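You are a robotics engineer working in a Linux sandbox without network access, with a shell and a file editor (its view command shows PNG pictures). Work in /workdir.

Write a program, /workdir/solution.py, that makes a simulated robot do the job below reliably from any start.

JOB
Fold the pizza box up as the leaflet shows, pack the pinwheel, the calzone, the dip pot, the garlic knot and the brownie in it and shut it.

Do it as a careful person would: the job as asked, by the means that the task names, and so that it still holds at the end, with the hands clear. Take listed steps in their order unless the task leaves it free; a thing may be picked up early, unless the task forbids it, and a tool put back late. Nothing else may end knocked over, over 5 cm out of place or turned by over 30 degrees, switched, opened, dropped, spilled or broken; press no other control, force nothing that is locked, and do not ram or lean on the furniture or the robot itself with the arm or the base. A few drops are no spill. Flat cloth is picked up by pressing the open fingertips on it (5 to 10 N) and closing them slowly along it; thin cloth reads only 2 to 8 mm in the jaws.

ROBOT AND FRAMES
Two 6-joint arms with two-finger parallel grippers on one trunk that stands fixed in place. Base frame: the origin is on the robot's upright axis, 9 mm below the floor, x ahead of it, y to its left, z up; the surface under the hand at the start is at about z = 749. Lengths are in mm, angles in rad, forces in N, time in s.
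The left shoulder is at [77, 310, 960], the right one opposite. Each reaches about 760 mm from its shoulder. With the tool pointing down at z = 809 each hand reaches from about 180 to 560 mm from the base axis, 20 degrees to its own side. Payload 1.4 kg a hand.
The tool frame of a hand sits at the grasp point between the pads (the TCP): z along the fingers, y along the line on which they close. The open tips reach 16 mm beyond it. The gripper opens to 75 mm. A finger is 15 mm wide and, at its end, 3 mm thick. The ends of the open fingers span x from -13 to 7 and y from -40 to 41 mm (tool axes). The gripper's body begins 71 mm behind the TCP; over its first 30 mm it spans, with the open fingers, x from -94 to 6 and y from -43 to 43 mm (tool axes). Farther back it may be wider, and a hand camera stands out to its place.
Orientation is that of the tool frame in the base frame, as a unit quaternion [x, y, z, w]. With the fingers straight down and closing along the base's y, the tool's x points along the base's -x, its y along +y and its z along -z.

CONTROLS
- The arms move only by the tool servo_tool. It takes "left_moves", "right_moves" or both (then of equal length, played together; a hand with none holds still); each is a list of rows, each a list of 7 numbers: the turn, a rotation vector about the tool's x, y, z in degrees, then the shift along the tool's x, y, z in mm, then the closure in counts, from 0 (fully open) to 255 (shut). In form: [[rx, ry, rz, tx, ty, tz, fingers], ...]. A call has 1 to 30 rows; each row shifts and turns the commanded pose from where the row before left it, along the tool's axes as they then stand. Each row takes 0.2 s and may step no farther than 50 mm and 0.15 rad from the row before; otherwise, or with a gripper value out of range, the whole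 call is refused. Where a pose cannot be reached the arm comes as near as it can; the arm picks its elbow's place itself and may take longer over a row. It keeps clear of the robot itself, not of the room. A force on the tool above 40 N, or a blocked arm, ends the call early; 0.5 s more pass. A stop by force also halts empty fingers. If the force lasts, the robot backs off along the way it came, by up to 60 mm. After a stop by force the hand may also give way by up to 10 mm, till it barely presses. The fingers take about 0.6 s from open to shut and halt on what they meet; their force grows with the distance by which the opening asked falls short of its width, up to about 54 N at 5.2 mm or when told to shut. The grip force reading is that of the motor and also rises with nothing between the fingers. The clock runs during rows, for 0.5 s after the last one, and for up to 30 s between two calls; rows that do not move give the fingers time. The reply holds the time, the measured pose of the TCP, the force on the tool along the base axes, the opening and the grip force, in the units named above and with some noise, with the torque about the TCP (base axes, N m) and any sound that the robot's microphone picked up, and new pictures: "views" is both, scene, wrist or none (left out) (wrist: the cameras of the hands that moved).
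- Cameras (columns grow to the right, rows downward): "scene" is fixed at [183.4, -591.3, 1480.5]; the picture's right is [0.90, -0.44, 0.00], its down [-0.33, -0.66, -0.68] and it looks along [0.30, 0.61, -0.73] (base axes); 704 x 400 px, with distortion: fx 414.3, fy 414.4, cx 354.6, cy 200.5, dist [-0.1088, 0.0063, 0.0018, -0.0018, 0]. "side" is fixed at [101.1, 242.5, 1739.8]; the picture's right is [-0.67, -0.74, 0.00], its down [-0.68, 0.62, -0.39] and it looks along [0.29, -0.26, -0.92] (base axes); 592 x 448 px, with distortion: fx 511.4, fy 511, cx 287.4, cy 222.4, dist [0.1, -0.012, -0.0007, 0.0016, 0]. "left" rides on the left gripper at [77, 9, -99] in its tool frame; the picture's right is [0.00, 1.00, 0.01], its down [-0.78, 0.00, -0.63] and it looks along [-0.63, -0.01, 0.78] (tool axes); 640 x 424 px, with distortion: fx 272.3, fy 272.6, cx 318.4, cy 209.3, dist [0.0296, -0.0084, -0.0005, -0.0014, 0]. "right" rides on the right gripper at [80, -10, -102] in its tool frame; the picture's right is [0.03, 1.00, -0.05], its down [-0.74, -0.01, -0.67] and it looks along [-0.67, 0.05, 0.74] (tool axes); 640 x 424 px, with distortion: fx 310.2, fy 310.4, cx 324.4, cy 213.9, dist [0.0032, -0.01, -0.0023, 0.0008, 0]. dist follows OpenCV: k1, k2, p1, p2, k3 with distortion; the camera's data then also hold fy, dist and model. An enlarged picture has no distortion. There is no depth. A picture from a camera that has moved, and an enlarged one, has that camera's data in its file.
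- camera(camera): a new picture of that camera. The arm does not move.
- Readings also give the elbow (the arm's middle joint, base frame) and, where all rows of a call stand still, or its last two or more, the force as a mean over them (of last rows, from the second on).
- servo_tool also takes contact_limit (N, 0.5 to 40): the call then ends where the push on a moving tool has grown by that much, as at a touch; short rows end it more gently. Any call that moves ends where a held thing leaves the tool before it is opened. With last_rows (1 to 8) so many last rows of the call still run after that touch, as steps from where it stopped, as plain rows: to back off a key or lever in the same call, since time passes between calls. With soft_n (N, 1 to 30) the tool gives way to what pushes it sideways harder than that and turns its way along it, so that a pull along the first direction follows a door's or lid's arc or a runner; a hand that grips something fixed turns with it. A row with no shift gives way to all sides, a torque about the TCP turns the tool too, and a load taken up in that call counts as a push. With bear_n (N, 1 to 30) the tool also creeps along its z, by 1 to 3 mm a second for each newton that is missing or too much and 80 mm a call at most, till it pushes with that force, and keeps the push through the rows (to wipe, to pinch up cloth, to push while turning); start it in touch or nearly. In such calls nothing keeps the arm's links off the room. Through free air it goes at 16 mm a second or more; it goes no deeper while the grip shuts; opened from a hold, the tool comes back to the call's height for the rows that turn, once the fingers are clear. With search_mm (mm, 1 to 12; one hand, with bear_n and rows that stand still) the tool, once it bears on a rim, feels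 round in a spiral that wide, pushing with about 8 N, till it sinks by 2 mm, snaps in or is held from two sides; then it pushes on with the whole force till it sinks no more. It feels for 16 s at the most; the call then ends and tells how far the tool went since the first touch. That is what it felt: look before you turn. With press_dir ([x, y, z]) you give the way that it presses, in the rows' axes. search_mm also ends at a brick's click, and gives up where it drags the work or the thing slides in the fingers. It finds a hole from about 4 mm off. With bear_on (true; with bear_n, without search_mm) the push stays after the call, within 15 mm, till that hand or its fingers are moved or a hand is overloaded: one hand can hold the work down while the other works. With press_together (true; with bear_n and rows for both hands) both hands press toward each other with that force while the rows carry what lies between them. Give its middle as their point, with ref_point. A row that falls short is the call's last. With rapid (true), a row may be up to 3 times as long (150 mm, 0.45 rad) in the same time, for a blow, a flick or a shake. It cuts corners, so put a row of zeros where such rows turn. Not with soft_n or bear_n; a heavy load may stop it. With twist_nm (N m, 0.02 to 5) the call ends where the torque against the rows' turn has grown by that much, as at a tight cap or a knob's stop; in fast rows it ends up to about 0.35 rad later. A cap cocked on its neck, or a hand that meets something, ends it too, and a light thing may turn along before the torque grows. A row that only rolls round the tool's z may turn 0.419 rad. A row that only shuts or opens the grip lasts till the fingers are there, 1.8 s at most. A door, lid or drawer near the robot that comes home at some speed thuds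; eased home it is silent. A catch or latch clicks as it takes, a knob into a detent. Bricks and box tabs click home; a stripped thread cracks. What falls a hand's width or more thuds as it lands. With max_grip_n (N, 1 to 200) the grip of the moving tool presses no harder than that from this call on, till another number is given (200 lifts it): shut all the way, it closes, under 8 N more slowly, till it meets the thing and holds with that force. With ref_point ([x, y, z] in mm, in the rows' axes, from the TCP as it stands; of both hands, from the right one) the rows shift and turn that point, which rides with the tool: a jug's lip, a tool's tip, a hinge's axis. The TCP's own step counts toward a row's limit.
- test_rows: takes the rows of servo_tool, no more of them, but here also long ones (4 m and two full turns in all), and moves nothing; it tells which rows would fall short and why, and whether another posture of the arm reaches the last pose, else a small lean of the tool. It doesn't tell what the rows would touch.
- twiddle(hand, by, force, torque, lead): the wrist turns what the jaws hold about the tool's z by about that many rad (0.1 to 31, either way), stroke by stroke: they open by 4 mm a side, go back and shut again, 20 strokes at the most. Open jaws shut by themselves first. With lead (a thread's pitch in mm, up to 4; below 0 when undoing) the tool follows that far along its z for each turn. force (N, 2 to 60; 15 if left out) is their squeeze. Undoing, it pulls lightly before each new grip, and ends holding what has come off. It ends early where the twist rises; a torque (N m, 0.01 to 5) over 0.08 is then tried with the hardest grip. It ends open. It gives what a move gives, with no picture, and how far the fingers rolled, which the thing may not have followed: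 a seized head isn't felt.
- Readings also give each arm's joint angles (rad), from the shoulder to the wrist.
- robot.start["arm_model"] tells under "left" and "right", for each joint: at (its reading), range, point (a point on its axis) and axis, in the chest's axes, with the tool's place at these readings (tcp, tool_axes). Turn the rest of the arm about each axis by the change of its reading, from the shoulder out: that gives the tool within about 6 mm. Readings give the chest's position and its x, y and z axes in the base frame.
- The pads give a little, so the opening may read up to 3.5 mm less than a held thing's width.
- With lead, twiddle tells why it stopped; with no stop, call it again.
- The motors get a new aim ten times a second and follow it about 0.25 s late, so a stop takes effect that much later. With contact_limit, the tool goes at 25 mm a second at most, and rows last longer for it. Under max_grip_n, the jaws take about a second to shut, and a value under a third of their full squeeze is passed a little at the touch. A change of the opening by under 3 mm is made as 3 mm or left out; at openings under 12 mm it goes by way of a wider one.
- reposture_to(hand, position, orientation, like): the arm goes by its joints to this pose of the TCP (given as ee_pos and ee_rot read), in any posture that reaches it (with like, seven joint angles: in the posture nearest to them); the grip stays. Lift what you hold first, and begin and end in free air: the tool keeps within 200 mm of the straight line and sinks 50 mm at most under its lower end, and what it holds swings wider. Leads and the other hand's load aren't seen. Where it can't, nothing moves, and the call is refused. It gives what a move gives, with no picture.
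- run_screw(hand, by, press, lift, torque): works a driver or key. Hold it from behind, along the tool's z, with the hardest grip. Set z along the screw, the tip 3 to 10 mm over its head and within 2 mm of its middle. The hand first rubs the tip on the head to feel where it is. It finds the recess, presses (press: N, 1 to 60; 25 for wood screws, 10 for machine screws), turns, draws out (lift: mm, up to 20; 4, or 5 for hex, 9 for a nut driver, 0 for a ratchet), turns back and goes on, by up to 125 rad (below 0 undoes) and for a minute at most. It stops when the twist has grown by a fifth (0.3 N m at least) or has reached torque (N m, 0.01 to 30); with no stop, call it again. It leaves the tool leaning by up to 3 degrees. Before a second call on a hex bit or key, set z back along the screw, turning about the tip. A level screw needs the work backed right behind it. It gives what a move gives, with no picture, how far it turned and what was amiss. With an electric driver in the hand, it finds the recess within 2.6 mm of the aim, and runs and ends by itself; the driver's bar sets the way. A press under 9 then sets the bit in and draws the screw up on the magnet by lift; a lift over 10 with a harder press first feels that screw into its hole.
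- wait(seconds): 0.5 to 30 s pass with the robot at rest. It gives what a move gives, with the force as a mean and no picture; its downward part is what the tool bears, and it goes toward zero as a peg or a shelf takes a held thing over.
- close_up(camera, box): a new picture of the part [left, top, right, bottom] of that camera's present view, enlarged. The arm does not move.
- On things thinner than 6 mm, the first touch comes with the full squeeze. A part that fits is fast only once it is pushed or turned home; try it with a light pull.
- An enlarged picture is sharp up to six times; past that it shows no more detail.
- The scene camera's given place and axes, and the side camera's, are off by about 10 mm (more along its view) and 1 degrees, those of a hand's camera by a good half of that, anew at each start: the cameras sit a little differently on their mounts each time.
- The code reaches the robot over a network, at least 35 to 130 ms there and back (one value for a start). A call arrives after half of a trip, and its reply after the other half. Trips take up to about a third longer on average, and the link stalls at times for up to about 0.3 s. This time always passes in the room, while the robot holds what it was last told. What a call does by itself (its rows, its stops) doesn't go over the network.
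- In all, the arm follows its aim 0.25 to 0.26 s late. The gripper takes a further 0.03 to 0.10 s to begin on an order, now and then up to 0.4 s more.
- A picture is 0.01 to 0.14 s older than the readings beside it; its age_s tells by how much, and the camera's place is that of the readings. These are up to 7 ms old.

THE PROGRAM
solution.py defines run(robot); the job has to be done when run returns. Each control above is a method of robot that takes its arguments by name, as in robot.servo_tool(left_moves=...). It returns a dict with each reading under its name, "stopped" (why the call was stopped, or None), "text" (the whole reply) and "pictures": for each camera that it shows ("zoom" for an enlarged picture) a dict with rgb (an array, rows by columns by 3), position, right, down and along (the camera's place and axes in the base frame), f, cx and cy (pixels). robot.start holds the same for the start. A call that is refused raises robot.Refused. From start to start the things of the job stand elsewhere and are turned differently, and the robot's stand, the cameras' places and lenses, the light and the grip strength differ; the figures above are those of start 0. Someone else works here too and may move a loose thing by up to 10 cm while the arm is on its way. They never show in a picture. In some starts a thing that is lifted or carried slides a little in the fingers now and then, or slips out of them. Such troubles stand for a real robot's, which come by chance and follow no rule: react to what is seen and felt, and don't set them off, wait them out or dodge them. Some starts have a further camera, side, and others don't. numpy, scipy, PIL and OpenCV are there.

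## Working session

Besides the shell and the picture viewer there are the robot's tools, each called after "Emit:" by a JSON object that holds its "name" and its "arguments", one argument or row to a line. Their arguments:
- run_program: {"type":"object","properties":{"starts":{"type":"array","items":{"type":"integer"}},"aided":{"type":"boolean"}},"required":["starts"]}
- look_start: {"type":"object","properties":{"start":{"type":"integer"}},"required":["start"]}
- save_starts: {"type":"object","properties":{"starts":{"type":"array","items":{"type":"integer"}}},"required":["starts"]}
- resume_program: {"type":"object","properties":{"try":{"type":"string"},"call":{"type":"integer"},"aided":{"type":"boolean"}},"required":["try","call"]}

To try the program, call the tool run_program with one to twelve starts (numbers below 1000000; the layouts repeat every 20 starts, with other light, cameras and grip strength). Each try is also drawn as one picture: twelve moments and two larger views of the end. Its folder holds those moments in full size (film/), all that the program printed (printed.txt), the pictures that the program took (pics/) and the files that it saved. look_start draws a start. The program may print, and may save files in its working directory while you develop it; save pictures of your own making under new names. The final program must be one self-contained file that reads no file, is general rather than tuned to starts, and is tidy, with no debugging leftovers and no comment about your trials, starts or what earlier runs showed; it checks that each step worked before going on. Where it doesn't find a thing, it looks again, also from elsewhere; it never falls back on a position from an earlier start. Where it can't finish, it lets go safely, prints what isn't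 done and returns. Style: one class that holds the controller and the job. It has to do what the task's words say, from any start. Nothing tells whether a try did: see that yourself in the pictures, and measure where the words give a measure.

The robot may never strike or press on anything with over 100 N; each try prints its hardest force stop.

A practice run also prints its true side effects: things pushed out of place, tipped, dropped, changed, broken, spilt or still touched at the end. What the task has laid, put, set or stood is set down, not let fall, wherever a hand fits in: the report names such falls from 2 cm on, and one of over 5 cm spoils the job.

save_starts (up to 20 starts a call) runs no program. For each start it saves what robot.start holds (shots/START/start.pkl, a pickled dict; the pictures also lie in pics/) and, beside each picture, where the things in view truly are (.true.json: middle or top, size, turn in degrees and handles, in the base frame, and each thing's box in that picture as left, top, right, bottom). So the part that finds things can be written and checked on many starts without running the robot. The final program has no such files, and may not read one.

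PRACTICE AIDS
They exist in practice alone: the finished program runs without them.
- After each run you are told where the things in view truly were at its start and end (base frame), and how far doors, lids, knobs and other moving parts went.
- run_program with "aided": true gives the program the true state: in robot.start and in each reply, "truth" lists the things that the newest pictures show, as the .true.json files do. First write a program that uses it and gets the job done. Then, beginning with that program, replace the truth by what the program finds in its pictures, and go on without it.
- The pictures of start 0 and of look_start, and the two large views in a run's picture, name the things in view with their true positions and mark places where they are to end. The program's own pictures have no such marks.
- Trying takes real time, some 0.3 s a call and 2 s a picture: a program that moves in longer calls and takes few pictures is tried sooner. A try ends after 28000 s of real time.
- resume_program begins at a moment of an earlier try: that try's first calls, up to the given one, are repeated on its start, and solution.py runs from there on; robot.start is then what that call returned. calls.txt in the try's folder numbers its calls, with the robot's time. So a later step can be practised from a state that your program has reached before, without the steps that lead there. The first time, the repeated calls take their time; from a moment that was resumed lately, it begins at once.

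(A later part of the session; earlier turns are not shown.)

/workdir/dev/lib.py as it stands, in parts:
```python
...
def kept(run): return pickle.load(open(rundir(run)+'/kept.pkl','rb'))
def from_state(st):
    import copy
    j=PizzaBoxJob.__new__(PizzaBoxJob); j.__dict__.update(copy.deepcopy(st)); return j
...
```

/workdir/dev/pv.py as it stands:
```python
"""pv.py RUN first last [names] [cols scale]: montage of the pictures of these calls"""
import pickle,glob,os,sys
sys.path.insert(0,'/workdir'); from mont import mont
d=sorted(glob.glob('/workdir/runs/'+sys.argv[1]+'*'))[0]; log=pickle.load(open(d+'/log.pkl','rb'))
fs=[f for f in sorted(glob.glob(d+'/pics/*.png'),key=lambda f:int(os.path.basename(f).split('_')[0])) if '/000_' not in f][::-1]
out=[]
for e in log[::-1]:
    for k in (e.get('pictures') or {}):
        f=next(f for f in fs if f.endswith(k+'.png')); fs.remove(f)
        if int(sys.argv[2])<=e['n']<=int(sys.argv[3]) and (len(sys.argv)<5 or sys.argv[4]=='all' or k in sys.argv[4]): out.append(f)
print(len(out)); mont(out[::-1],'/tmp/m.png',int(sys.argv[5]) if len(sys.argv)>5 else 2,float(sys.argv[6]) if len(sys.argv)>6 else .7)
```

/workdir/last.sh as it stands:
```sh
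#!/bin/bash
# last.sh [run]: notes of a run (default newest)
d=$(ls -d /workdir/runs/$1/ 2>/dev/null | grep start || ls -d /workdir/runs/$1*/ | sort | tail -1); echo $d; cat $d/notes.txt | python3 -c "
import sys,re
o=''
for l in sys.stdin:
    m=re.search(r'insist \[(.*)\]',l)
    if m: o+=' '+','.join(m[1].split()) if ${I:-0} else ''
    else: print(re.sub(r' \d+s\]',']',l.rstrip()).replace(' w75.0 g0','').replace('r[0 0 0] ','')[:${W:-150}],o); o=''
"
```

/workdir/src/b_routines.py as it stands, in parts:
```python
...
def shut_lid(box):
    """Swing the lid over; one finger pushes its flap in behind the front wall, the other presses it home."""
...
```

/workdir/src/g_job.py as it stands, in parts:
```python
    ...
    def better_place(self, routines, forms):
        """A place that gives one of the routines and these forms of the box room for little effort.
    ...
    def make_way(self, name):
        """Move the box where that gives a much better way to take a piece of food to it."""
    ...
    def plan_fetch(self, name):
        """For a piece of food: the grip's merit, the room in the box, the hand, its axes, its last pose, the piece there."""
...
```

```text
truly, at the end (base frame, mm): pizza box middle [384.0, -115.0, 738.0], turned 9.0 degrees; pinwheel middle [341.0, -165.0, 749.0], turned 72.0 degrees; pizza box inside top [384.0, -114.0, 739.0], turned 9.0 degrees; calzone middle [431.0, -139.0, 751.0], turned 122.0 degrees; dip pot middle [431.0, -52.0, 750.0], turned 33.0 degrees; garlic knot middle [318.0, -65.0, 750.0], turned -87.0 degrees; brownie middle [385.0, -89.0, 749.0], turned -6.0 degrees
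truly, parts that move: pizza box left front ear turns from 90 (shut) to 0 (open) degrees: -0 at the start, -28.3 to 158.3 on the way, 89.6 at the end; pizza box left side turns from 90 (shut) to 0 (open) degrees: 0 at the start, 0 to 146.9 on the way, 89.6 at the end; pizza box front wall turns from 90 (shut) to 0 (open) degrees: -0 at the start, -0.1 to 90.5 on the way, 89.5 at the end; pizza box wall top turns from 90 (shut) to 0 (open) degrees: -0 at the start, -0 to 98.4 on the way, 82.8 at the end; pizza box inner wall turns from 90 (shut) to 0 (open) degrees: 0 at the start, 0 to 104.3 on the way, 96.3 at the end; pizza box left back ear turns from 90 (shut) to 0 (open) degrees: 0 at the start, -28.2 to 152.5 on the way, 89.4 at the end; pizza box right front ear turns from 90 (shut) to 0 (open) degrees: -0 at the start, -49.3 to 152.8 on the way, 89.6 at the end; pizza box back wall turns from 90 (shut) to 0 (open) degrees: -0 at the start, -1.8 to 90.4 on the way, 87.6 at the end
The box is folded, packed and shut.

start 52: the program ran to its end; ended at 1969 s after 1677 calls; force stops 2, the hardest at 40 N; side effects: none; picture: runs/073_start52/film.png
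truly, at the start (base frame, mm): pizza box middle [275.0, -63.0, 745.0], turned -4.0 degrees; pinwheel middle [514.0, -85.0, 756.0], turned -29.0 degrees; pizza box inside top [276.0, -61.0, 746.0], turned -4.0 degrees; calzone middle [533.0, -18.0, 758.0], turned 150.0 degrees; dip pot middle [464.0, -151.0, 757.0], turned -106.0 degrees; garlic knot middle [445.0, -217.0, 758.0], turned 126.0 degrees; brownie middle [545.0, 72.0, 757.0], turned -62.0 degrees; pizza box right front ear middle [387.0, -199.0, 745.0], turned to -0.0 degrees (shut 90.0, open 0.0); pizza box back wall middle [285.0, 64.0, 745.0], turned to -0.0 degrees (shut 90.0, open 0.0); pizza box front wall middle [266.0, -189.0, 745.0], turned to -0.0 degrees (shut 90.0, open 0.0); pizza box wall top middle [263.0, -218.0, 745.0], turned to -0.0 degrees (shut 90.0, open 0.0); pizza box right back ear middle [407.0, 54.0, 745.0], turned to 0.0 degrees (shut 90.0, open 0.0); pizza box inner wall middle [261.0, -247.0, 745.0], turned to 0.0 degrees (shut 90.0, open 0.0); pizza box lid middle [295.0, 186.0, 745.0], turned to 0.0 degrees (shut 90.0, open 0.0); pizza box right lid wing middle [407.0, 181.0, 745.0], turned to 0.0 degrees (shut 90.0, open 0.0); pizza box right side middle [397.0, -72.0, 745.0], turned to 0.0 degrees (shut 90.0, open 0.0)
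truly, at the end (base frame, mm): pizza box middle [295.0, -97.0, 745.0], turned 3.0 degrees; pinwheel middle [234.0, -45.0, 756.0], turned 31.0 degrees; pizza box inside top [295.0, -95.0, 746.0], turned 3.0 degrees; calzone middle [351.0, -136.0, 757.0], turned -116.0 degrees; dip pot middle [245.0, -150.0, 756.0], turned 36.0 degrees; garlic knot middle [348.0, -56.0, 757.0], turned 19.0 degrees; brownie middle [292.0, -93.0, 756.0], turned -132.0 degrees; pizza box wall top middle [300.0, -196.0, 796.0], turned to 82.9 degrees (shut 90.0, open 0.0); pizza box left front ear middle [233.0, -199.0, 770.0], turned to 89.6 degrees (shut 90.0, open 0.0); pizza box front wall middle [301.0, -199.0, 770.0], turned to 89.5 degrees (shut 90.0, open 0.0); pizza box inner wall middle [300.0, -192.0, 771.0], turned to 96.2 degrees (shut 90.0, open 0.0); pizza box lid flap middle [300.0, -187.0, 769.0], turned to 85.9 degrees (shut 90.0, open 0.0); pizza box right front ear middle [368.0, -192.0, 770.0], turned to 89.6 degrees (shut 90.0, open 0.0)
truly, parts that move: pizza box right front ear turns from 90 (shut) to 0 (open) degrees: -0 at the start, -33.7 to 155.9 on the way, 89.6 at the end; pizza box back wall turns from 90 (shut) to 0 (open) degrees: -0 at the start, -1.7 to 90.4 on the way, 87.6 at the end; pizza box front wall turns from 90 (shut) to 0 (open) degrees: -0 at the start, -0 to 90.5 on the way, 89.5 at the end; pizza box wall top turns from 90 (shut) to 0 (open) degrees: -0 at the start, -0 to 98.3 on the way, 82.9 at the end; pizza box right back ear turns from 90 (shut) to 0 (open) degrees: 0 at the start, -33.6 to 154.7 on the way, 89.5 at the end; pizza box inner wall turns from 90 (shut) to 0 (open) degrees: 0 at the start, 0 to 105.3 on the way, 96.2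 at the end; pizza box lid turns from 90 (shut) to 0 (open) degrees: 0 at the start, -3.2 to 93.9 on the way, 93.9 at the end; pizza box right lid wing turns from 90 (shut) to 0 (open) degrees: 0 at the start, 0 to 152.8 on the way, 89.2 at the end
The box is folded, packed and shut.

start 53: the program ran to its end; ended at 1867 s after 1640 calls; force stops 0; side effects: none; picture: runs/073_start53/film.png
truly, at the start (base frame, mm): pizza box middle [389.0, 25.0, 745.0], turned 9.0 degrees; pinwheel middle [646.0, -25.0, 757.0], turned -138.0 degrees; pizza box inside top [389.0, 27.0, 746.0], turned 9.0 degrees; calzone middle [580.0, 199.0, 758.0], turned 164.0 degrees; dip pot middle [587.0, 104.0, 758.0], turned -101.0 degrees; garlic knot middle [633.0, 52.0, 759.0], turned -48.0 degrees; brownie middle [560.0, 283.0, 757.0], turned 170.0 degrees; pizza box left front ear middle [289.0, -120.0, 745.0], turned to -0.0 degrees (shut 90.0, open 0.0); pizza box front wall middle [409.0, -101.0, 745.0], turned to -0.0 degrees (shut 90.0, open 0.0); pizza box wall top middle [414.0, -129.0, 745.0], turned to -0.0 degrees (shut 90.0, open 0.0); pizza box left side middle [269.0, 5.0, 745.0], turned to 0.0 degrees (shut 90.0, open 0.0); pizza box inner wall middle [418.0, -157.0, 745.0], turned to 0.0 degrees (shut 90.0, open 0.0); pizza box right front ear middle [530.0, -82.0, 745.0], turned to -0.0 degrees (shut 90.0, open 0.0); pizza box lid flap middle [331.0, 387.0, 745.0], turned to 0.0 degrees (shut 90.0, open 0.0); pizza box left back ear middle [249.0, 131.0, 745.0], turned to 0.0 degrees (shut 90.0, open 0.0); pizza box right side middle [510.0, 44.0, 745.0], turned to 0.0 degrees (shut 90.0, open 0.0)
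truly, at the end (base frame, mm): pizza box middle [373.0, -114.0, 745.0], turned 6.0 degrees; pinwheel middle [434.0, -153.0, 756.0], turned 144.0 degrees; pizza box inside top [373.0, -112.0, 746.0], turned 6.0 degrees; calzone middle [313.0, -65.0, 757.0], turned 42.0 degrees; dip pot middle [327.0, -161.0, 757.0], turned -35.0 degrees; garlic knot middle [416.0, -51.0, 758.0], turned 22.0 degrees; brownie middle [380.0, -88.0, 756.0], turned -38.0 degrees
truly, parts that move: pizza box left front ear turns from 90 (shut) to 0 (open) degrees: -0 at the start, -70.1 to 164.8 on the way, 89.6 at the end; pizza box front wall turns from 90 (shut) to 0 (open) degrees: -0 at the start, -0.2 to 90.5 on the way, 89.5 at the end; pizza box wall top turns from 90 (shut) to 0 (open) degrees: -0 at the start, -0.1 to 98.4 on the way, 81.4 at the end; pizza box left side turns from 90 (shut) to 0 (open) degrees: 0 at the start, 0 to 158.2 on the way, 90.2 at the end; pizza box inner wall turns from 90 (shut) to 0 (open) degrees: 0 at the start, 0 to 109.5 on the way, 97.7 at the end; pizza box right front ear turns from 90 (shut) to 0 (open) degrees: -0 at the start, -73 to 150.9 on the way, 89.6 at the end; pizza box lid flap turns from 90 (shut) to 0 (open) degrees: 0 at the start, -23.9 to 127.5 on the way, 85.5 at the end; pizza box left back ear turns from 90 (shut) to 0 (open) degrees: 0 at the start, -70 to 154 on the way, 89.5 at the end
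The box is folded, packed and shut.

start 57: the program ran to its end; ended at 1736 s after 1585 calls; force stops 1, the hardest at 40 N; side effects: none; picture: runs/073_start57/film.png
truly, at the start (base frame, mm): pizza box middle [318.0, -88.0, 743.0], turned 9.0 degrees; pinwheel middle [575.0, 180.0, 755.0], turned -11.0 degrees; pizza box inside top [318.0, -87.0, 744.0], turned 9.0 degrees; calzone middle [586.0, 101.0, 757.0], turned -172.0 degrees; dip pot middle [591.0, 16.0, 756.0], turned -133.0 degrees; garlic knot middle [577.0, -58.0, 757.0], turned 151.0 degrees; brownie middle [587.0, -131.0, 757.0], turned 176.0 degrees; pizza box front wall middle [338.0, -214.0, 743.0], turned to -0.0 degrees (shut 90.0, open 0.0); pizza box left side middle [197.0, -108.0, 743.0], turned to 0.0 degrees (shut 90.0, open 0.0); pizza box wall top middle [343.0, -243.0, 743.0], turned to -0.0 degrees (shut 90.0, open 0.0); pizza box right side middle [439.0, -69.0, 743.0], turned to 0.0 degrees (shut 90.0, open 0.0); pizza box left front ear middle [218.0, -234.0, 743.0], turned to -0.0 degrees (shut 90.0, open 0.0); pizza box inner wall middle [347.0, -271.0, 743.0], turned to 0.0 degrees (shut 90.0, open 0.0); pizza box back wall middle [298.0, 37.0, 743.0], turned to -0.0 degrees (shut 90.0, open 0.0); pizza box right front ear middle [459.0, -195.0, 743.0], turned to -0.0 degrees (shut 90.0, open 0.0); pizza box lid flap middle [259.0, 274.0, 743.0], turned to 0.0 degrees (shut 90.0, open 0.0)
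truly, at the end (base frame, mm): pizza box middle [369.0, -115.0, 743.0], turned 8.0 degrees; pinwheel middle [316.0, -69.0, 754.0], turned 19.0 degrees; pizza box inside top [368.0, -114.0, 744.0], turned 8.0 degrees; calzone middle [330.0, -170.0, 756.0], turned 163.0 degrees; dip pot middle [427.0, -153.0, 755.0], turned 134.0 degrees; garlic knot middle [422.0, -50.0, 756.0], turned 116.0 degrees; brownie middle [377.0, -98.0, 756.0], turned -98.0 degrees; pizza box left front ear middle [315.0, -222.0, 769.0], turned to 89.6 degrees (shut 90.0, open 0.0); pizza box wall top middle [382.0, -213.0, 795.0], turned to 82.4 degrees (shut 90.0, open 0.0); pizza box front wall middle [382.0, -216.0, 769.0], turned to 89.5 degrees (shut 90.0, open 0.0); pizza box inner wall middle [381.0, -209.0, 770.0], turned to 96.7 degrees (shut 90.0, open 0.0); pizza box lid flap middle [381.0, -205.0, 768.0], turned to 86.0 degrees (shut 90.0, open 0.0); dinner fork middle [420.0, -751.0, 714.0], turned 5.0 degrees; pizza box right front ear middle [449.0, -204.0, 769.0], turned to 89.6 degrees (shut 90.0, open 0.0)
truly, parts that move: pizza box front wall turns from 90 (shut) to 0 (open) degrees: -0 at the start, -0.1 to 90.6 on the way, 89.5 at the end; pizza box left side turns from 90 (shut) to 0 (open) degrees: 0 at the start, 0 to 146.8 on the way, 89.1 at the end; pizza box wall top turns from 90 (shut) to 0 (open) degrees: -0 at the start, -0 to 98.2 on the way, 82.4 at the end; pizza box right side turns from 90 (shut) to 0 (open) degrees: 0 at the start, 0 to 144.2 on the way, 89.1 at the end; pizza box left front ear turns from 90 (shut) to 0 (open) degrees: -0 at the start, -27.9 to 161.1 on the way, 89.6 at the end; pizza box inner wall turns from 90 (shut) to 0 (open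) degrees: 0 at the start, 0 to 104.8 on the way, 96.7 at the end; pizza box back wall turns from 90 (shut) to 0 (open) degrees: -0 at the start, -1.5 to 90.3 on the way, 87.7 at the end; pizza box right front ear turns from 90 (shut) to 0 (open) degrees: -0 at the start, -22.2 to 147.8 on the way, 89.6 at the end
The box is folded, packed and shut.

start 59: the program ran to its end; ended at 2058 s after 1855 calls; force stops 3, the hardest at 40 N; side effects: none; picture: runs/073_start59/film.png
truly, at the start (base frame, mm): pizza box middle [330.0, -159.0, 748.0], turned 6.0 degrees; pinwheel middle [543.0, -196.0, 761.0], turned 123.0 degrees; pizza box inside top [330.0, -157.0, 750.0], turned 6.0 degrees; calzone middle [538.0, 80.0, 762.0], turned -42.0 degrees; dip pot middle [509.0, -31.0, 762.0], turned -71.0 degrees; garlic knot middle [511.0, -106.0, 762.0], turned -92.0 degrees; brownie middle [510.0, 176.0, 763.0], turned 97.0 degrees; pizza box left side middle [209.0, -171.0, 748.0], turned to 0.0 degrees (shut 90.0, open 0.0); pizza box front wall middle [343.0, -285.0, 748.0], turned to -0.0 degrees (shut 90.0, open 0.0); pizza box left front ear middle [221.0, -298.0, 748.0], turned to -0.0 degrees (shut 90.0, open 0.0); pizza box wall top middle [346.0, -314.0, 748.0], turned to -0.0 degrees (shut 90.0, open 0.0); pizza box back wall middle [318.0, -32.0, 748.0], turned to -0.0 degrees (shut 90.0, open 0.0); pizza box lid flap middle [294.0, 206.0, 748.0], turned to 0.0 degrees (shut 90.0, open 0.0); pizza box left back ear middle [196.0, -45.0, 748.0], turned to 0.0 degrees (shut 90.0, open 0.0); pizza box right side middle [452.0, -147.0, 748.0], turned to 0.0 degrees (shut 90.0, open 0.0); pizza box inner wall middle [348.0, -342.0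, 748.0], turned to 0.0 degrees (shut 90.0, open 0.0)
truly, at the end (base frame, mm): pizza box middle [349.0, -157.0, 748.0], turned 1.0 degrees; pinwheel middle [402.0, -205.0, 760.0], turned -4.0 degrees; pizza box inside top [349.0, -156.0, 750.0], turned 1.0 degrees; calzone middle [397.0, -101.0, 761.0], turned -48.0 degrees; dip pot middle [308.0, -108.0, 761.0], turned -39.0 degrees; garlic knot middle [292.0, -211.0, 762.0], turned 42.0 degrees; brownie middle [344.0, -159.0, 762.0], turned 138.0 degrees; pizza box left front ear middle [283.0, -257.0, 774.0], turned to 89.6 degrees (shut 90.0, open 0.0); pizza box wall top middle [350.0, -256.0, 800.0], turned to 82.3 degrees (shut 90.0, open 0.0); pizza box front wall middle [350.0, -259.0, 774.0], turned to 89.5 degrees (shut 90.0, open 0.0); pizza box inner wall middle [350.0, -252.0, 775.0], turned to 96.8 degrees (shut 90.0, open 0.0); pizza box lid flap middle [350.0, -248.0, 774.0], turned to 86.5 degrees (shut 90.0, open 0.0); pizza box right front ear middle [418.0, -255.0, 774.0], turned to 89.6 degrees (shut 90.0, open 0.0); pizza box left side middle [252.0, -159.0, 774.0], turned to 89.8 degrees (shut 90.0, open 0.0); pizza box left lid wing middle [256.0, -155.0, 777.0], turned to 89.2 degrees (shut 90.0, open 0.0); pizza box lid middle [348.0, -150.0, 797.0], turned to 93.4 degrees (shut 90.0, open 0.0)
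truly, parts that move: pizza box left side turns from 90 (shut) to 0 (open) degrees: 0 at the start, 0 to 146.5 on the way, 89.8 at the end; pizza box front wall turns from 90 (shut) to 0 (open) degrees: -0 at the start, -0.4 to 90.6 on the way, 89.5 at the end; pizza box left front ear turns from 90 (shut) to 0 (open) degrees: -0 at the start, -27.9 to 159.1 on the way, 89.6 at the end; pizza box wall top turns from 90 (shut) to 0 (open) degrees: -0 at the start, -0 to 98.1 on the way, 82.3 at the end; pizza box back wall turns from 90 (shut) to 0 (open) degrees: -0 at the start, -0.7 to 90.3 on the way, 87.9 at the end; pizza box lid flap turns from 90 (shut) to 0 (open) degrees: 0 at the start, -20.5 to 128 on the way, 86.5 at the end; pizza box left back ear turns from 90 (shut) to 0 (open) degrees: 0 at the start, -27.9 to 154.9 on the way, 89.5 at the end; pizza box right side turns from 90 (shut) to 0 (open) degrees: 0 at the start, 0 to 144.5 on the way, 89 at the end
The box is folded, packed and shut.

start 51: the program did not end by itself; ended at 1143 s after 1050 calls; force stops 0; side effects: none; picture: runs/073_start51/film.png
truly, at the start (base frame, mm): pizza box middle [371.0, -123.0, 739.0], turned -12.0 degrees; pinwheel middle [600.0, -138.0, 752.0], turned -144.0 degrees; pizza box inside top [371.0, -122.0, 741.0], turned -12.0 degrees; calzone middle [628.0, -80.0, 752.0], turned -29.0 degrees; dip pot middle [645.0, -12.0, 753.0], turned -134.0 degrees; garlic knot middle [596.0, -296.0, 754.0], turned -2.0 degrees; brownie middle [611.0, -204.0, 752.0], turned 30.0 degrees; pizza box wall top middle [338.0, -276.0, 739.0], turned to -0.0 degrees (shut 90.0, open 0.0); pizza box inner wall middle [332.0, -304.0, 739.0],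 turned to 0.0 degrees (shut 90.0, open 0.0); pizza box front wall middle [344.0, -248.0, 739.0], turned to -0.0 degrees (shut 90.0, open 0.0); pizza box right front ear middle [463.0, -274.0, 739.0], turned to -0.0 degrees (shut 90.0, open 0.0); pizza box left front ear middle [224.0, -222.0, 739.0], turned to -0.0 degrees (shut 90.0, open 0.0); pizza box right side middle [490.0, -149.0, 739.0], turned to 0.0 degrees (shut 90.0, open 0.0); pizza box lid flap middle [448.0, 235.0, 739.0], turned to 0.0 degrees (shut 90.0, open 0.0); pizza box left side middle [251.0, -98.0, 739.0], turned to 0.0 degrees (shut 90.0, open 0.0); baking tray middle [610.0, -148.0, 741.0], turned -101.0 degrees
truly, at the end (base frame, mm): pizza box middle [392.0, -265.0, 739.0], turned -11.0 degrees; pinwheel middle [434.0, -322.0, 751.0], turned 101.0 degrees; pizza box inside top [392.0, -263.0, 741.0], turned -11.0 degrees; calzone middle [628.0, -80.0, 752.0], turned -29.0 degrees; dip pot middle [645.0, -12.0, 753.0], turned -134.0 degrees; garlic knot middle [596.0, -296.0, 754.0], turned -2.0 degrees; brownie middle [611.0, -204.0, 752.0], turned 30.0 degrees; pizza box right lid wing middle [524.0, -68.0, 834.0], turned to 90.0 degrees (shut 90.0, open 0.0); pizza box lid flap middle [450.0, 32.0, 891.0], turned to 67.7 degrees (shut 90.0, open 0.0); pizza box lid middle [435.0, -42.0, 816.0], turned to 8.6 degrees (shut 90.0, open 0.0); pizza box right side middle [487.0, -284.0, 765.0], turned to 89.1 degrees (shut 90.0, open 0.0); pizza box left lid wing middle [343.0, -33.0, 834.0], turned to 89.6 degrees (shut 90.0, open 0.0); pizza box right front ear middle [439.0, -375.0, 765.0], turned to 89.6 degrees (shut 90.0, open 0.0); pizza box right back ear middle [478.0, -180.0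, 765.0], turned to 87.2 degrees (shut 90.0, open 0.0); pizza box back wall middle [416.0, -143.0, 750.0], turned to 25.7 degrees (shut 90.0, open 0.0); pizza box wall top middle [373.0, -362.0, 791.0], turned to 81.4 degrees (shut 90.0, open 0.0)
truly, parts that move: pizza box wall top turns from 90 (shut) to 0 (open) degrees: -0 at the start, -0 to 97 on the way, 81.4 at the end; pizza box inner wall turns from 90 (shut) to 0 (open) degrees: 0 at the start, 0 to 105.2 on the way, 97.7 at the end; pizza box front wall turns from 90 (shut) to 0 (open) degrees: -0 at the start, -0 to 90.5 on the way, 89.5 at the end; pizza box right front ear turns from 90 (shut) to 0 (open) degrees: -0 at the start, -39.2 to 161.6 on the way, 89.6 at the end; pizza box left front ear turns from 90 (shut) to 0 (open) degrees: -0 at the start, -30.4 to 159.2 on the way, 89.6 at the end; pizza box right side turns from 90 (shut) to 0 (open) degrees: 0 at the start, 0 to 149.5 on the way, 89.1 at the end; pizza box lid flap turns from 90 (shut) to 0 (open) degrees: 0 at the start, -19.4 to 117.8 on the way, 67.7 at the end; pizza box left side turns from 90 (shut) to 0 (open) degrees: 0 at the start, 0 to 147.4 on the way, 89.1 at the end
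```

```bash
cd /workdir; ls runs/073_start51; cat runs/073_start51/printed.txt | tail -5; tail -8 runs/073_start51/notes.txt | cut -c1-170; tail -3 runs/073_start51/calls.txt; for d in runs/073*; do echo $d $(tail -1 $d/notes.txt | cut -c1-60); grep -E "TROUBLE|AGAIN" $d/notes.txt | cut -c1-90 | sed 's/ [0-9]*s\]/]/' | tr '\n' ';' | cut -c1-700; echo; done
```

```text
calls.txt
film
film.png
notes.txt
pics
printed.txt
solution.py
[1028 1121s]    insist [-2 -1 -2]
[1030 1122s]    insist [ 0 -1  0]
[1030 1122s]   at place [ 0.4 -1.4  1.8] 45.6
[1042 1134s]   fits [[2724, 61]]
[1042 1134s] seen [ 0.9  1.1 -0.1] |
[1050 1142s]   food 8 cal[3, 3]
[1050 1142s] MARK fetch calzone
[1050 1142s] move [ 397.8 -267.9  738.9  -10.6] by [-60.3 103.9   0.   11. ] 19.1 [30.1]
1048 1142.3 s camera
1049 1142.4 s close_up
1050 1142.5 s close_up
runs/073_start40 [2742 3213s] real 4990.1 cpu 762.2
[931] AGAIN front wall 21.8 10.0;[1324] AGAIN front wall 20.7 10.0;[1551] AGAIN near wing 43.0 157;[1705] AGAIN flap 44.5 128.0;[1900] TROUBLE the calzone has been moved;[1958] TROUBLE the calzone has slipped from the fingers;[2014] TROUBLE the calzone has slipped from the fingers;[2451] AGAIN back wall 3.33 100.0;[2486] AGAIN back wall 0.83 110.0;[2521] AGAIN back wall 2.17 120.0;[2560] AGAIN back wall 0.17 130.0;[2599] AGAIN back wall 0.00 140.0;

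runs/073_start41 [1566 1660s] real 2711.0 cpu 267.3
[877] AGAIN near wing 42.0 157;[1025] AGAIN flap 37.0 118;

runs/073_start42 [1521 1704s] real 2769.6 cpu 260.2
[1005] AGAIN flap 40.5 118;

runs/073_start43 [1819 2166s] real 3276.8 cpu 323.5
[285] AGAIN near side 0.00 10.0;[1042] AGAIN near wing 43.5 157;[1116] AGAIN far wing 44.0 157;[1262] AGAIN flap 34.5 118;

runs/073_start44 [1579 1748s] real 2804.5 cpu 273.7
[791] AGAIN near wing 44.0 157;[935] AGAIN flap 37.0 118;[1123] TROUBLE the calzone has slipped from the fingers;[1289] TROUBLE the garlic knot has been moved;[1325] TROUBLE the garlic knot has been moved;

runs/073_start46 [1537 1722s] real 2705.9 cpu 249.5
[644] TROUBLE stopped in row 8 (right hand): the arm was blocked; the commanded pose ;[664] AGAIN front wall 2.17 0;[902] AGAIN near wing 43.5 157;

runs/073_start50 [1716 1953s] real 3128.8 cpu 322.9
[140] AGAIN near side 5.50 10.0;[972] AGAIN far wing 44.5 157;[1292] TROUBLE the calzone has slipped from the fingers;[1551] TROUBLE the brownie has been moved;

runs/073_start51 [1050 1142s] move [ 397.8 -267.9 738.9 -10.6] by [-60.3 10
[826] AGAIN near wing 43.5 157;

runs/073_start52 [1677 1969s] real 3060.7 cpu 268.2
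[128] TROUBLE stopped in row 10 (right hand): the force on the tool passed its limit ;[180] TROUBLE the arm would meet the other arm;[208] AGAIN far side 23.5 147;[817] TROUBLE stopped in row 5 (left hand): the force on the tool passed its limit at;[837] AGAIN front wall -0.33 0;[1120] AGAIN far wing 44.5 157;

runs/073_start53 [1640 1866s] real 2990.1 cpu 283.7
[141] TROUBLE the arm would meet the other arm;[169] AGAIN near side 1.00 10.0;[205] TROUBLE stopped in row 8 (left hand): the arm was blocked (hand on something ou;[223] AGAIN near side 1.50 20.0;[896] AGAIN near wing 43.0 157;[1040] AGAIN flap 42.5 128.0;

runs/073_start57 [1585 1736s] real 2799.9 cpu 255.0
[140] AGAIN far side 3.00 10.0;[155] TROUBLE stopped in row 6 (left hand): the force on the tool passed its limit at;[173] AGAIN far side 5.00 20.0;[873] AGAIN near wing 42.0 157;[1017] AGAIN flap 40.0 118;

runs/073_start59 [1855 2058s] real 3183.7 cpu 313.3
[188] TROUBLE stopped in row 5 (left hand): the force on the tool passed its limit at;[206] AGAIN far side 2.50 10.0;[262] TROUBLE stopped in row 6 (left hand): the force on the tool passed its limit at;[280] AGAIN far side 3.50 20.0;[295] TROUBLE stopped in row 4 (left hand): the force on the tool passed its limit at;[313] AGAIN far side 5.00 30.0;[354] AGAIN far side 6.50 40.0;[520] AGAIN near side 6.00 10.0;[549] AGAIN near side 9.50 20.0;[1269] AGAIN far wing 44.0 157;[1349] AGAIN flap 44.0 128.0;
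```

```bash
cd /workdir; free -m; sed -n '/^def rod/,/^def project/p' src/a_head.py | cut -c1-170; cat > dev/mem.py <<'E'
exec(open('/workdir/dev/lib.py').read())
import resource,time,tracemalloc
j=from_state(kept('070_start31')['mark fetch calzone']); j.attempt=lambda *a:1/0
tracemalloc.start(); t=time.time()
try: j.make_way('calzone')
except ZeroDivisionError: pass
print('way',tracemalloc.get_traced_memory()[1]/1e6,time.time()-t); tracemalloc.reset_peak(); t=time.time()
j.plan_fetch('calzone'); print('plan',tracemalloc.get_traced_memory()[1]/1e6,time.time()-t); tracemalloc.reset_peak(); t=time.time()
j.better_place([shut_lid(j.box)],[j.box]); print('place',tracemalloc.get_traced_memory()[1]/1e6,time.time()-t)
E
python3 dev/mem.py
```

```text
               total        used        free      shared  buff/cache   available
Mem:            3984         301        3737          13         138        3683
Swap:              0           0           0
def rod(first, last, count):
    return np.linspace(first, last, count)


FINGER_BALLS = np.concatenate([
    rod((5, 1, 14, 2), (-1, 10, -48, 8), 9), rod((-2, 1, 14, 2), (-38, 7, -30, 7), 7),
    rod((-48, 8, -37, 7), (-84, 11, -54, 8), 4), rod((-3, 15, -62, 10), (-85, 15, -62, 10), 7),
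    rod((-6, 5, -8, 5), (-24, 11, -42, 11), 4)])
BODY_BALLS = np.concatenate([
    *(rod((x, -30, -83, 12), (x, 30, -83, 12), 4) for x in (-82, -44, -6)),
    rod((-44, 0, -110, 29), (-44, 0, -150, 29), 3), rod((0, 0, -102, 7), (75, 0, -113, 7), 7),
    [(90, 0, -115, 17)]])
UPPER_ARM = 7


def hand_balls(tip, axes, width):
    """Balls (centre and radius) that fill the fingers, the gripper and its camera."""
    finger = FINGER_BALLS + [0, width / 2, 0, 0]
    balls = np.concatenate([finger, finger * [1, -1, 1, 1], BODY_BALLS])
    centres = tip[..., None, :] + (balls[:, :3] - TIP) @ np.swapaxes(axes, -1, -2)
    return np.concatenate([centres, np.broadcast_to(balls[:, 3:], (*centres.shape[:-1], 1))], -1)


def arm_balls(hand, tip, axes, width):
    """The balls of a hand and those of its arm."""
    _, _, places, turns = chain(hand, inverse(hand, tip, axes))
    _, top, elbow, wrist, hub, _ = np.moveaxis(places, -2, 0)
    centres = np.concatenate([rod(hub, hub - 72 * turns[..., 4, :], 3), rod(wrist, elbow, 7),
                              rod(elbow, top, UPPER_ARM - 1), [top - 60 * UP]])
    radii = np.broadcast_to([33] * 3 + [46] + [35] * 6 + [45] * UPPER_ARM, (*tip.shape[:-1], len(centres)))
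    return np.concatenate([hand_balls(tip, axes, width),
                           np.concatenate([np.moveaxis(centres, 0, -2), radii[..., None]], -1)], -2)


def food_points(name, piece):
    """The surface of a piece of food that is given by its x, y, z, yaw and scale."""
    return piece[..., None, :3] + piece[..., 4, None, None] * FOOD[name] @ np.swapaxes(rz(piece[..., 3]), -1, -2)


def food_borders(name, piece, eye):
    """Pairs of points, one within and one without the outline of a piece as the eye sees it."""
    if name == "dip pot":
        radii = np.array([[23.8, 18, 24.3, 24], [20.8, 20.8, 28, 31]])
        return piece[:3] + piece[4] * np.array([np.concatenate([ring(r, 21.5, count=24) for r in row]) for row in radii])
    middle, spokes = piece[:3] + 11 * UP, ring(1, 0, 0, 345, 24)[:, :2]
    ray, rays = middle - eye, food_points(name, piece) - eye
    plane = unit(np.array([np.cross(ray, UP), np.cross(ray, np.cross(ray, UP))]))
    normals, limits = hull_lines(rays @ plane.T * (ray @ ray / (rays @ ray))[:, None])
    gaps = np.array([[-2, -5], [2, 4]])[..., None, None]
    reach = np.min((limits + gaps) / np.maximum(spokes @ normals.T, 1e-6), -1, keepdims=True)
    return middle + (spokes * reach).reshape(2, -1, 2) @ plane


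def food_balls(name, piece):
    """Balls that fill a piece of food."""
    normals, limits = hull_lines(FOOD[name][:, :2])
    spokes = ring(1, 0)
    reach = np.min((limits - 11) / np.maximum(spokes[:, :2] @ normals.T, 1e-6), 1, keepdims=True)
    centres = np.r_[spokes * reach, [NONE]] + 13 * UP
    centres = piece[..., None, :3] + piece[..., 4, None, None] * centres @ np.swapaxes(rz(piece[..., 3]), -1, -2)
    return np.concatenate([centres, np.full((*centres.shape[:-1], 1), 11.0)], -1)


def block_gaps(balls, block):
    """How far balls are from a block, given by its middle, axes and half sizes."""
    middle, axes, half = block
    out = np.abs((balls[..., :3] - middle) @ axes) - half
    return np.linalg.norm(np.maximum(out, 0), axis=-1) + np.minimum(out.max(-1), 0) - balls[..., 3]


def hull_lines(outline):
    corners = cv2.convexHull(np.float32(outline))[:, 0].astype(float)
    normals = unit(np.roll(corners, -1, 0) - corners)[:, ::-1] * [1, -1]
    return normals, np.sum(normals * corners, 1)


HULLS = {name: hull_lines(panel[3]) for name, panel in PANELS.items()}


def panel_gaps(balls, frames, name):
    """How far balls are from one panel of the box."""
    flat = (balls[..., :3] - frames[name][1]) @ frames[name][0]
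    beside = np.max(flat[..., :2] @ HULLS[name][0].T - HULLS[name][1], -1)
    above = np.abs(flat[..., 2] - CARD / 2) - CARD / 2
    return np.hypot(np.maximum(beside, 0), np.maximum(above, 0)) - balls[..., 3]


def ball_gaps(balls, others):
    """How far balls are from the nearest of some others."""
    gaps = cdist(balls[..., :3].reshape(-1, 3), others[:, :3]) - others[:, 3]
    return gaps.min(1).reshape(balls.shape[:-1]) - balls[..., 3]


def behind_balls(eye, points, balls):
    """Which points are hidden from the eye by balls."""
    centres = balls[..., :3] - eye
    ahead = centres @ unit(points - eye).T
    beside = np.sum(centres ** 2, -1, keepdims=True) - ahead ** 2
    return np.any((beside < balls[..., 3:] ** 2) & (ahead > 40) & (ahead < np.linalg.norm(points - eye, axis=1)), -2)


def mid_planes(box):
    """For each shape that box holds, the axes of all panels and their origins halfway through the card."""
    frames = panel_frames(box).values()
    turns = np.stack(np.broadcast_arrays(*(np.reshape(turn, (-1, 3, 3)) for turn, _ in frames)), 1)
    return turns, np.stack([np.broadcast_to(shift, (len(turns), 3)) for _, shift in frames], 1) + CARD / 2 * turns[..., 2]


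def covered(eye, points, turns, origins):
    """Which points are hidden from an eye above by panels with these mid planes, or by the robot's plate."""
    near, far = (np.float32((p - origins[:, :, None]) @ turns) for p in (points[..., None, :, :], eye))
    covers = near[..., 2] * np.sign(far[..., 2]) < -0.5
    share = near[..., 2] / np.where(covers, near[..., 2] - far[..., 2], 1)
    for k in (0, 1):
        crossing = near[..., k] + share * (far[..., k] - near[..., k])
        covers &= (crossing > PANEL_BOUNDS[:, :1, k] - 1) & (crossing < PANEL_BOUNDS[:, 1:, k] + 1)
    (x, _, z), (front, _, top) = np.moveaxis(points, -1, 0), PLATE[0] + PLATE[2]
    passes = [x + (eye[0] - x) * np.maximum(level - z, 0) / np.maximum(eye[2] - z, 1) for level in (top, top - 2 * PLATE[2][2])]
    return covers.any(1) | (np.minimum(*passes) < front + 3) & (z < top)


def project(view, points):
move [ 449.9  -272.9   738.51    0.15] by [-52.47  29.54   0.    13.91] 20.557153257951953 [51.57]
  way -35.775941326766386 -19.400578743313645
way 735.201803 5.122757911682129
  plan calzone right 208.0 -36 -35.775941326766386 13.080975335840256 7.90487667920128 [-44.  52.   3.]
plan 138.083649 1.7450151443481445
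move [ 449.9  -272.9   738.51    0.15] by [-102.08   52.26    0.     -5.3 ] 20.062926181962656 [51.57]
place 124.857337 4.1339027881622314
```

```bash
cd /workdir && W=125 ./last.sh 073_start40 2>/dev/null | grep -v -E "fits|confirm" | awk -F'[][]' '($2>=880&&$2<=932)||($2>=1295&&$2<=1325)' | head -30; W=125 ./last.sh 073_start40 2>/dev/null | grep -E "MARK|first" | cut -c1-40 | tr '\n' ';'; cat runs/073_start40/printed.txt
```

```text
[887] L [-96 32 27] e[1 2 -1] w56.0 g0 | 
[889] L w2.1 g54 | ns=90 X=373 
[891] R [-22 -194 25] e[-2 0 2] r[0 1 0] w74.9 g0 | 
[893] L [-96 33 50] e[1 3 -6] r[1 0 0] w2.1 g54 | ns=85 X=370 Y=-120 TILT=6 
[895] R [-19 -165 42] e[1 -6 -5] w74.9 g0 | front=7 wt=3 iw=3 
[897] L [-97 33 29] e[0 3 1] w2.1 g54 | ns=90 front=10 wt=5 iw=4 TILT=0 
[899] R [-19 -63 113] e[1 -2 0] w74.9 g0 | nfe=90 ffe=90 front=90 wt=6 iw=6 
[901] R [-17 -223 93] e[3 -2 0] r[-1 -1 0] w74.9 g0 | nfe=87 ffe=87 front=46 wt=1 iw=1 
[903] L [-93 26 32] e[4 -4 4] r[-1 0 0] w2.1 g54 | ns=89 nfe=86 X=375 Y=-127 
[905] L [-93 26 102] e[4 -4 -1] w40.2 g0 | ns=88 
[915] seen [-0.   0.1  0.2] WRONG front=30(44)  WRONG wt=-13(1)  WRONG iw=51(1) | 
[915]   unclear [front wall, wall top] 
[923] seen [-0.1 -0.   0.1] WRONG front=22(44)  WRONG wt=-13(1)  WRONG iw=51(1) | 
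[923]   unclear [front wall] 
[931] seen [-0.1  0.1  0.2] WRONG front=22(44)  WRONG wt=-13(1)  WRONG iw=51(1) | 
[931]   unclear [front wall] 
[931] AGAIN front wall 21.8 10.0 
[931] margins [25, -35.1] 
[1296] L [-92 25 33] e[5 -5 5] r[-1 -1 0] w2.1 g54 | X=395 Y=-140 
[1298] L [-93 28 100] e[4 -2 -3] w40.2 g0 | ns=88 nfe=86 
[1308] seen [0.6 0.4 0.1] WRONG nfe=10(86)  WRONG iw=56(1) | 
[1308]   unclear [near front ear, front wall] 
[1316] seen [0.3 0.4 0.2] WRONG nfe=4(86)  WRONG front=23(48)  WRONG wt=-13(1)  WRONG iw=56(1) | 
[1316]   unclear [front wall, wall top] 
[1324] seen [0.1 0.4 0.1] WRONG wt=-13(1)  WRONG iw=54(1) | 
[1324]   unclear [near front ear, front wall] 
[1324] AGAIN front wall 20.7 10.0 
[1324] margins [11.1, -35.1] 
[100] MARK cal ;[100] first near side 0.00 0 ;[143] first near side 27.5 147 ;[228] MARK near side ;[228] first far side 0.50 0 ;[304] first far side 26.0 147 ;[371] MARK far side ;[371] first far back ear -13.5 159 ;[430] MARK far back ear ;[430] first near back ear -14.0 159 ;[524] MARK near back ear ;[524] first near front ear -15.0 159 ;[587] MARK near front ear ;[587] first far front ear -14.5 159 ;[646] MARK far front ear ;[646] MARK front up ;[755] MARK front up ;[878] first front wall 27.5 0 ;[988] MARK front up ;[1111] first front wall 27.0 0 ;[1148] MARK front up ;[1271] first front wall 0.00 0 ;[1377] MARK front up ;[1444] MARK far back ear ;[1444] MARK near back ear ;[1444] first back wall 0.17 90 ;[1483] MARK raised ;[1483] first near wing -2.00 157 ;[1596] first far wing 9.00 157 ;[1631] first flap -6.50 118 ;[1773] MARK flap ;[1789] MARK fetch pinwheel ;[1855] MARK fetch calzone ;[1926] MARK fetch calzone ;[1986] MARK fetch calzone ;[2042] MARK fetch calzone ;[2147] MARK fetch dip pot ;[2215] MARK fetch garlic knot ;[2277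] MARK fetch brownie ;[2349] MARK to shut ;[2349] MARK far back ear ;[2349] first near back ear 82.5 159 ;[2408] MARK near back ear ;[2408] first back wall 6.17 90 ;The box is folded, packed and shut.
```

```bash
cd /workdir && head -12 runs/073_start40/notes.txt | cut -c1-160; for d in runs/07[03]*; do echo -n "${d: -2}:$(grep -c WRONG $d/notes.txt)/$(grep -c '] seen' $d/notes.txt) "; done; python3 dev/pv.py 073_start40 908 923 all 3 0.75
```

```text
[5 4s] side 0.98 0.98 [2.3 0.5 0.2]
[46 66s] left 8 {0: [282.2 163.8]} [0.2 1.4 0.9 1.2 1.1 0.8] [-0.  -0.2 -0.  -0.3 -0.1 -0.1]
[89 132s] right 11 {0: [229.7 170.2], 1: [408.4 169.2]} [0.3 1.6 1.  1.1 1.3 0.8] [-0.  -0.1 -0.3 -0.   0.  -0. ]
[89 132s] adjusted 0.65 [371.2, -114.2, 749.7, 14.7]
[90 132s] off [3.5 0.5 1.2 0.2]
[100 143s] tray [580.   12.1 749.7] 7.00 [ 49. 210.  30.] leaflet 65.0
[100 143s]   food 4 cal[-4, 23]
[100 143s] MARK cal
[100 143s] first near side 0.00 0
[100 143s] margins [-5.73, 10.1]
[105 151s]   confirm 814 2755 814
[107 156s] L [-4 93 7] e[-4 4 0] r[1 0 0] w74.9 g0 | X=368 Y=-115 YAW=14
21:43/111 25:1/27 27:5/27 28:1/34 29:7/33 31:1/31 34:1/37 35:2/34 36:1/29 37:1/38 38:1/30 39:10/65 40:34/69 41:0/32 42:1/29 43:2/39 44:0/31 46:4/30 50:1/35 51:1/21 52:4/33 53:2/33 57:2/32 59:1/41 8
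```

View /tmp/m.png

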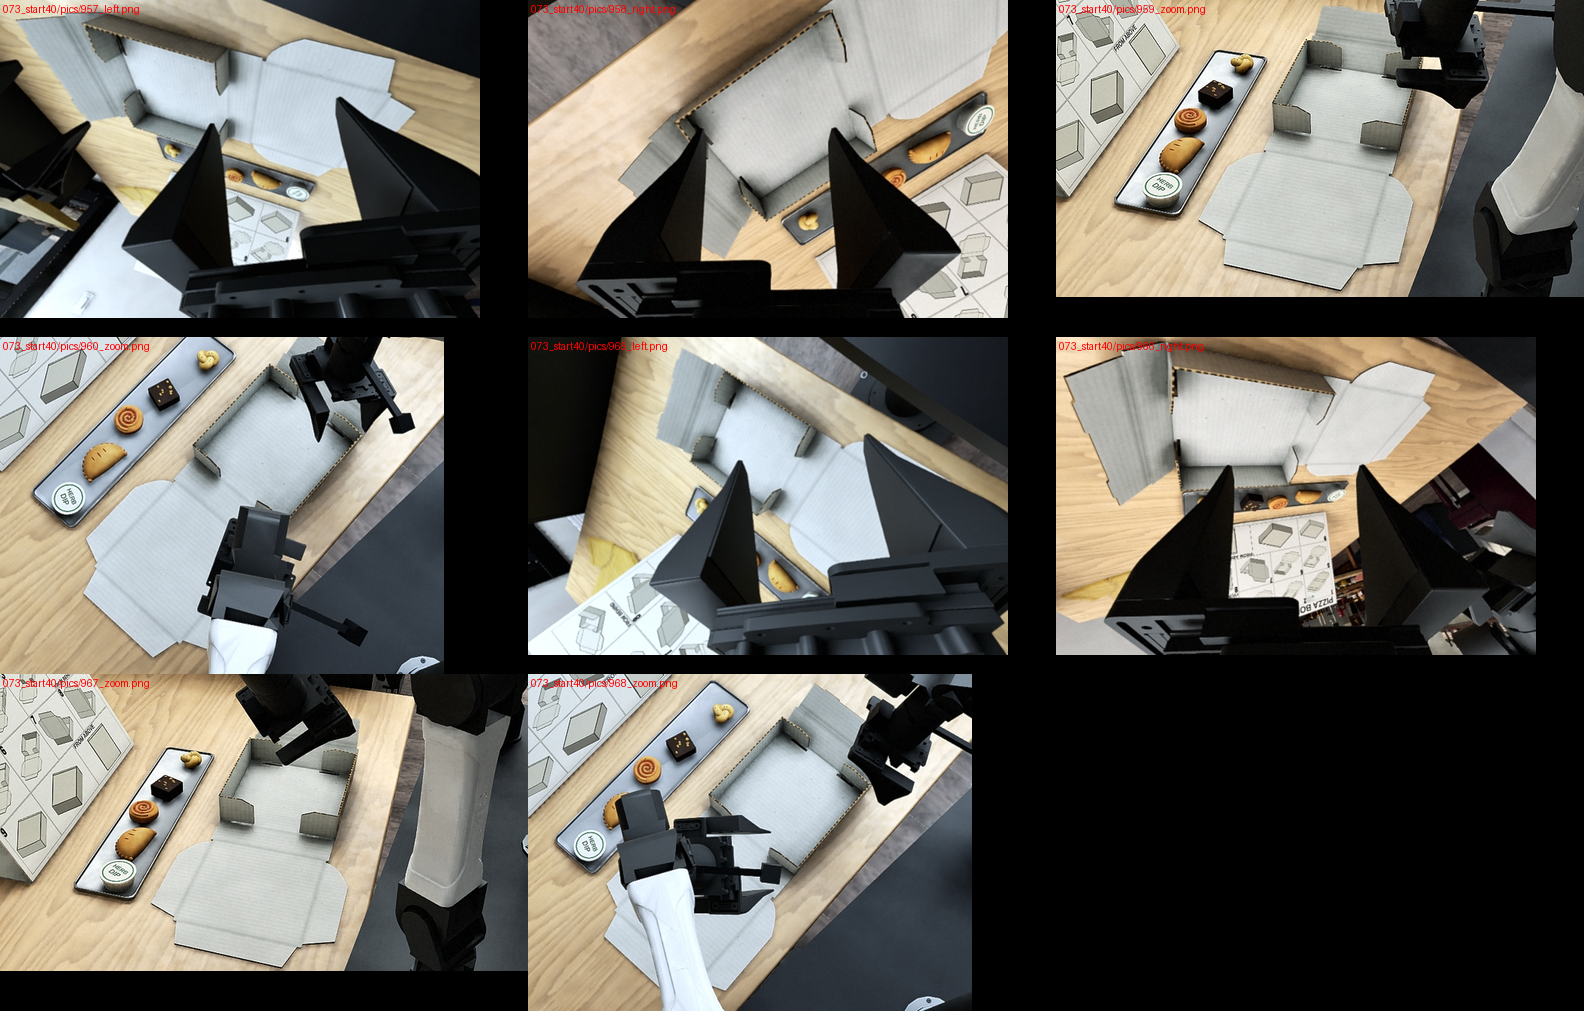

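```bash
cd /workdir && ls -t dev | head -40 | tr '\n' ' '; grep -l "track_box" dev/*.py; sed -n 1,39p src/e_vision.py; grep -n "def look(" -A22 src/d_calib.py
```

```text
mem.py flapm.py x10.py trayv.py tuck3.py tuck2.py tuck.py acc.py p5.py pv.py at.py gl.py inbox.py desync3.py desync2.py desync.py foodv.py lagv.py ears.py devrun.py x6.py x7.py t4.py t5.py t1.py mkwhite.py t3.py t2.py lib.py mkset.py x9.py p1.py si.py fo.py pin.py p4.py prim.py b1.py p3.py x8.py dev/devrun.py

    # ------------------------------------------------------------------ looking at the table

    def viewpoint(self, hand, points, distance, other):
        """A free pose on the hand's own side from which its camera sees points past the fingers."""
        count, uniform, middle = 3000, self.random.uniform, points.mean(0)
        axes = facing(uniform(0, 360, count), uniform(-35, 35, count)) @ rx(uniform(-30, 30, count))
        lens, aim = self.camera_pose(hand, NONE, axes, self.errors[hand])
        rays = apply(aim, unit(uniform([-0.4, -0.4, 1], [0.4, -0.1, 1], (count, 3))))
        tips = middle - lens - rays * distance * uniform(0.85, 1.15, (count, 1))
        seen = (points - (tips + lens)[:, None]) @ aim
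        u, v = np.abs(seen[..., 0] / seen[..., 2]), seen[..., 1] / seen[..., 2]
        shown = np.mean((u < 0.95) & (v > -0.62) & (v < np.where(u < 0.18, 0.3, np.where(u > 0.6, 0.05, -0.13))), 1)
        q = inverse(hand, tips, axes)
        scores = shown - 0.6 * rays[:, 2] - 0.05 * np.abs(q - self.joints(hand)).max(1)
        wrists = tips - axes @ (TCP + TIP)
        aside = np.minimum(tips[:, 1] * SIDE[hand], wrists[:, 1] * SIDE[hand]) - middle[1] * SIDE[hand]
        scores -= 9 * (slack(q) < 0.2) + np.clip(100 - aside, 0, 400) / 100
        order = np.argsort(-scores)[:80]
        gaps = self.clearance(hand, tips[order], axes[order], OPEN, other)
        hiding = behind_balls(self.fixed["scene"]["position"], points, arm_balls(hand, tips[order], axes[order], OPEN))
        hidden = np.array([covered(eye, points, *mid_planes(self.box)).mean() for eye in (tips + lens)[order]])
        best = order[np.argmax(scores[order] - 0.5 * hiding.mean(1) - hidden + 0.1 * np.minimum(gaps, 28))]
        return tips[best], axes[best]

    def look_around(self, points, distance):
        """Pictures of points from the cameras of both hands and from the fixed ones."""
        self.opening = {hand: OPEN for hand in SIDE}
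        for _ in range(6):
            with suppress(Trouble):
                right = self.viewpoint("right", points, distance, self.parking("left"))
                self.swing({"right": right, "left": self.viewpoint("left", points, distance, right)}, rest=2)
                break
        for hand in SIDE:
            self.settle(hand)
        return [self.look(hand) for hand in SIDE] + [self.look(name, points) for name in self.fixed]

    def in_sight(self, view, points):
        """The pixels of points, and which of them are in the picture and behind neither an arm nor the box."""
16:    def look(self, name, points=None):
17-        """A new picture, enlarged round points if given, with the camera's place as well as it is known."""
18-        if name in SIDE:
19-            position, axes = self.camera_pose(name, *self.pose(name), self.errors[name])
20-        else:
21-            position, axes = self.fixed[name]["position"], self.fixed[name]["axes"]
22-        if points is None:
23-            picture = self.robot.camera(camera=name)["pictures"][name]
24-        else:
25-            pixels, size = project(self.fixed[name], points)[0], np.array(self.fixed[name]["rgb"].shape[1::-1])
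26-            frame = np.r_[np.clip(pixels.min(0) - 18, 0, size - 40), np.clip(pixels.max(0) + 18, 40, size)]
27-            picture = self.robot.close_up(camera=name, box=[int(v) for v in frame])["pictures"]["zoom"]
28-        arms = np.concatenate([arm_balls(hand, *self.pose(hand), self.width(hand)) + [0, 0, 0, 1 if hand == name else 6]
29-                               for hand in SIDE])
30-        view = {**self.as_view(name, picture), "position": position, "axes": axes, "arms": arms}
31-        return {**view, "free": self.unhidden(view)}
32-
33-    # ------------------------------------------------------------------ calibration on the flat blank
34-
35-    def find_blank(self, views, table):
36-        """Set the box's pose to where the outline of the flat blank fits the views best."""
37-        cell = 4.0
38-        xs, ys = np.arange(-150, 950, cell), np.arange(-800, 900, cell)
```

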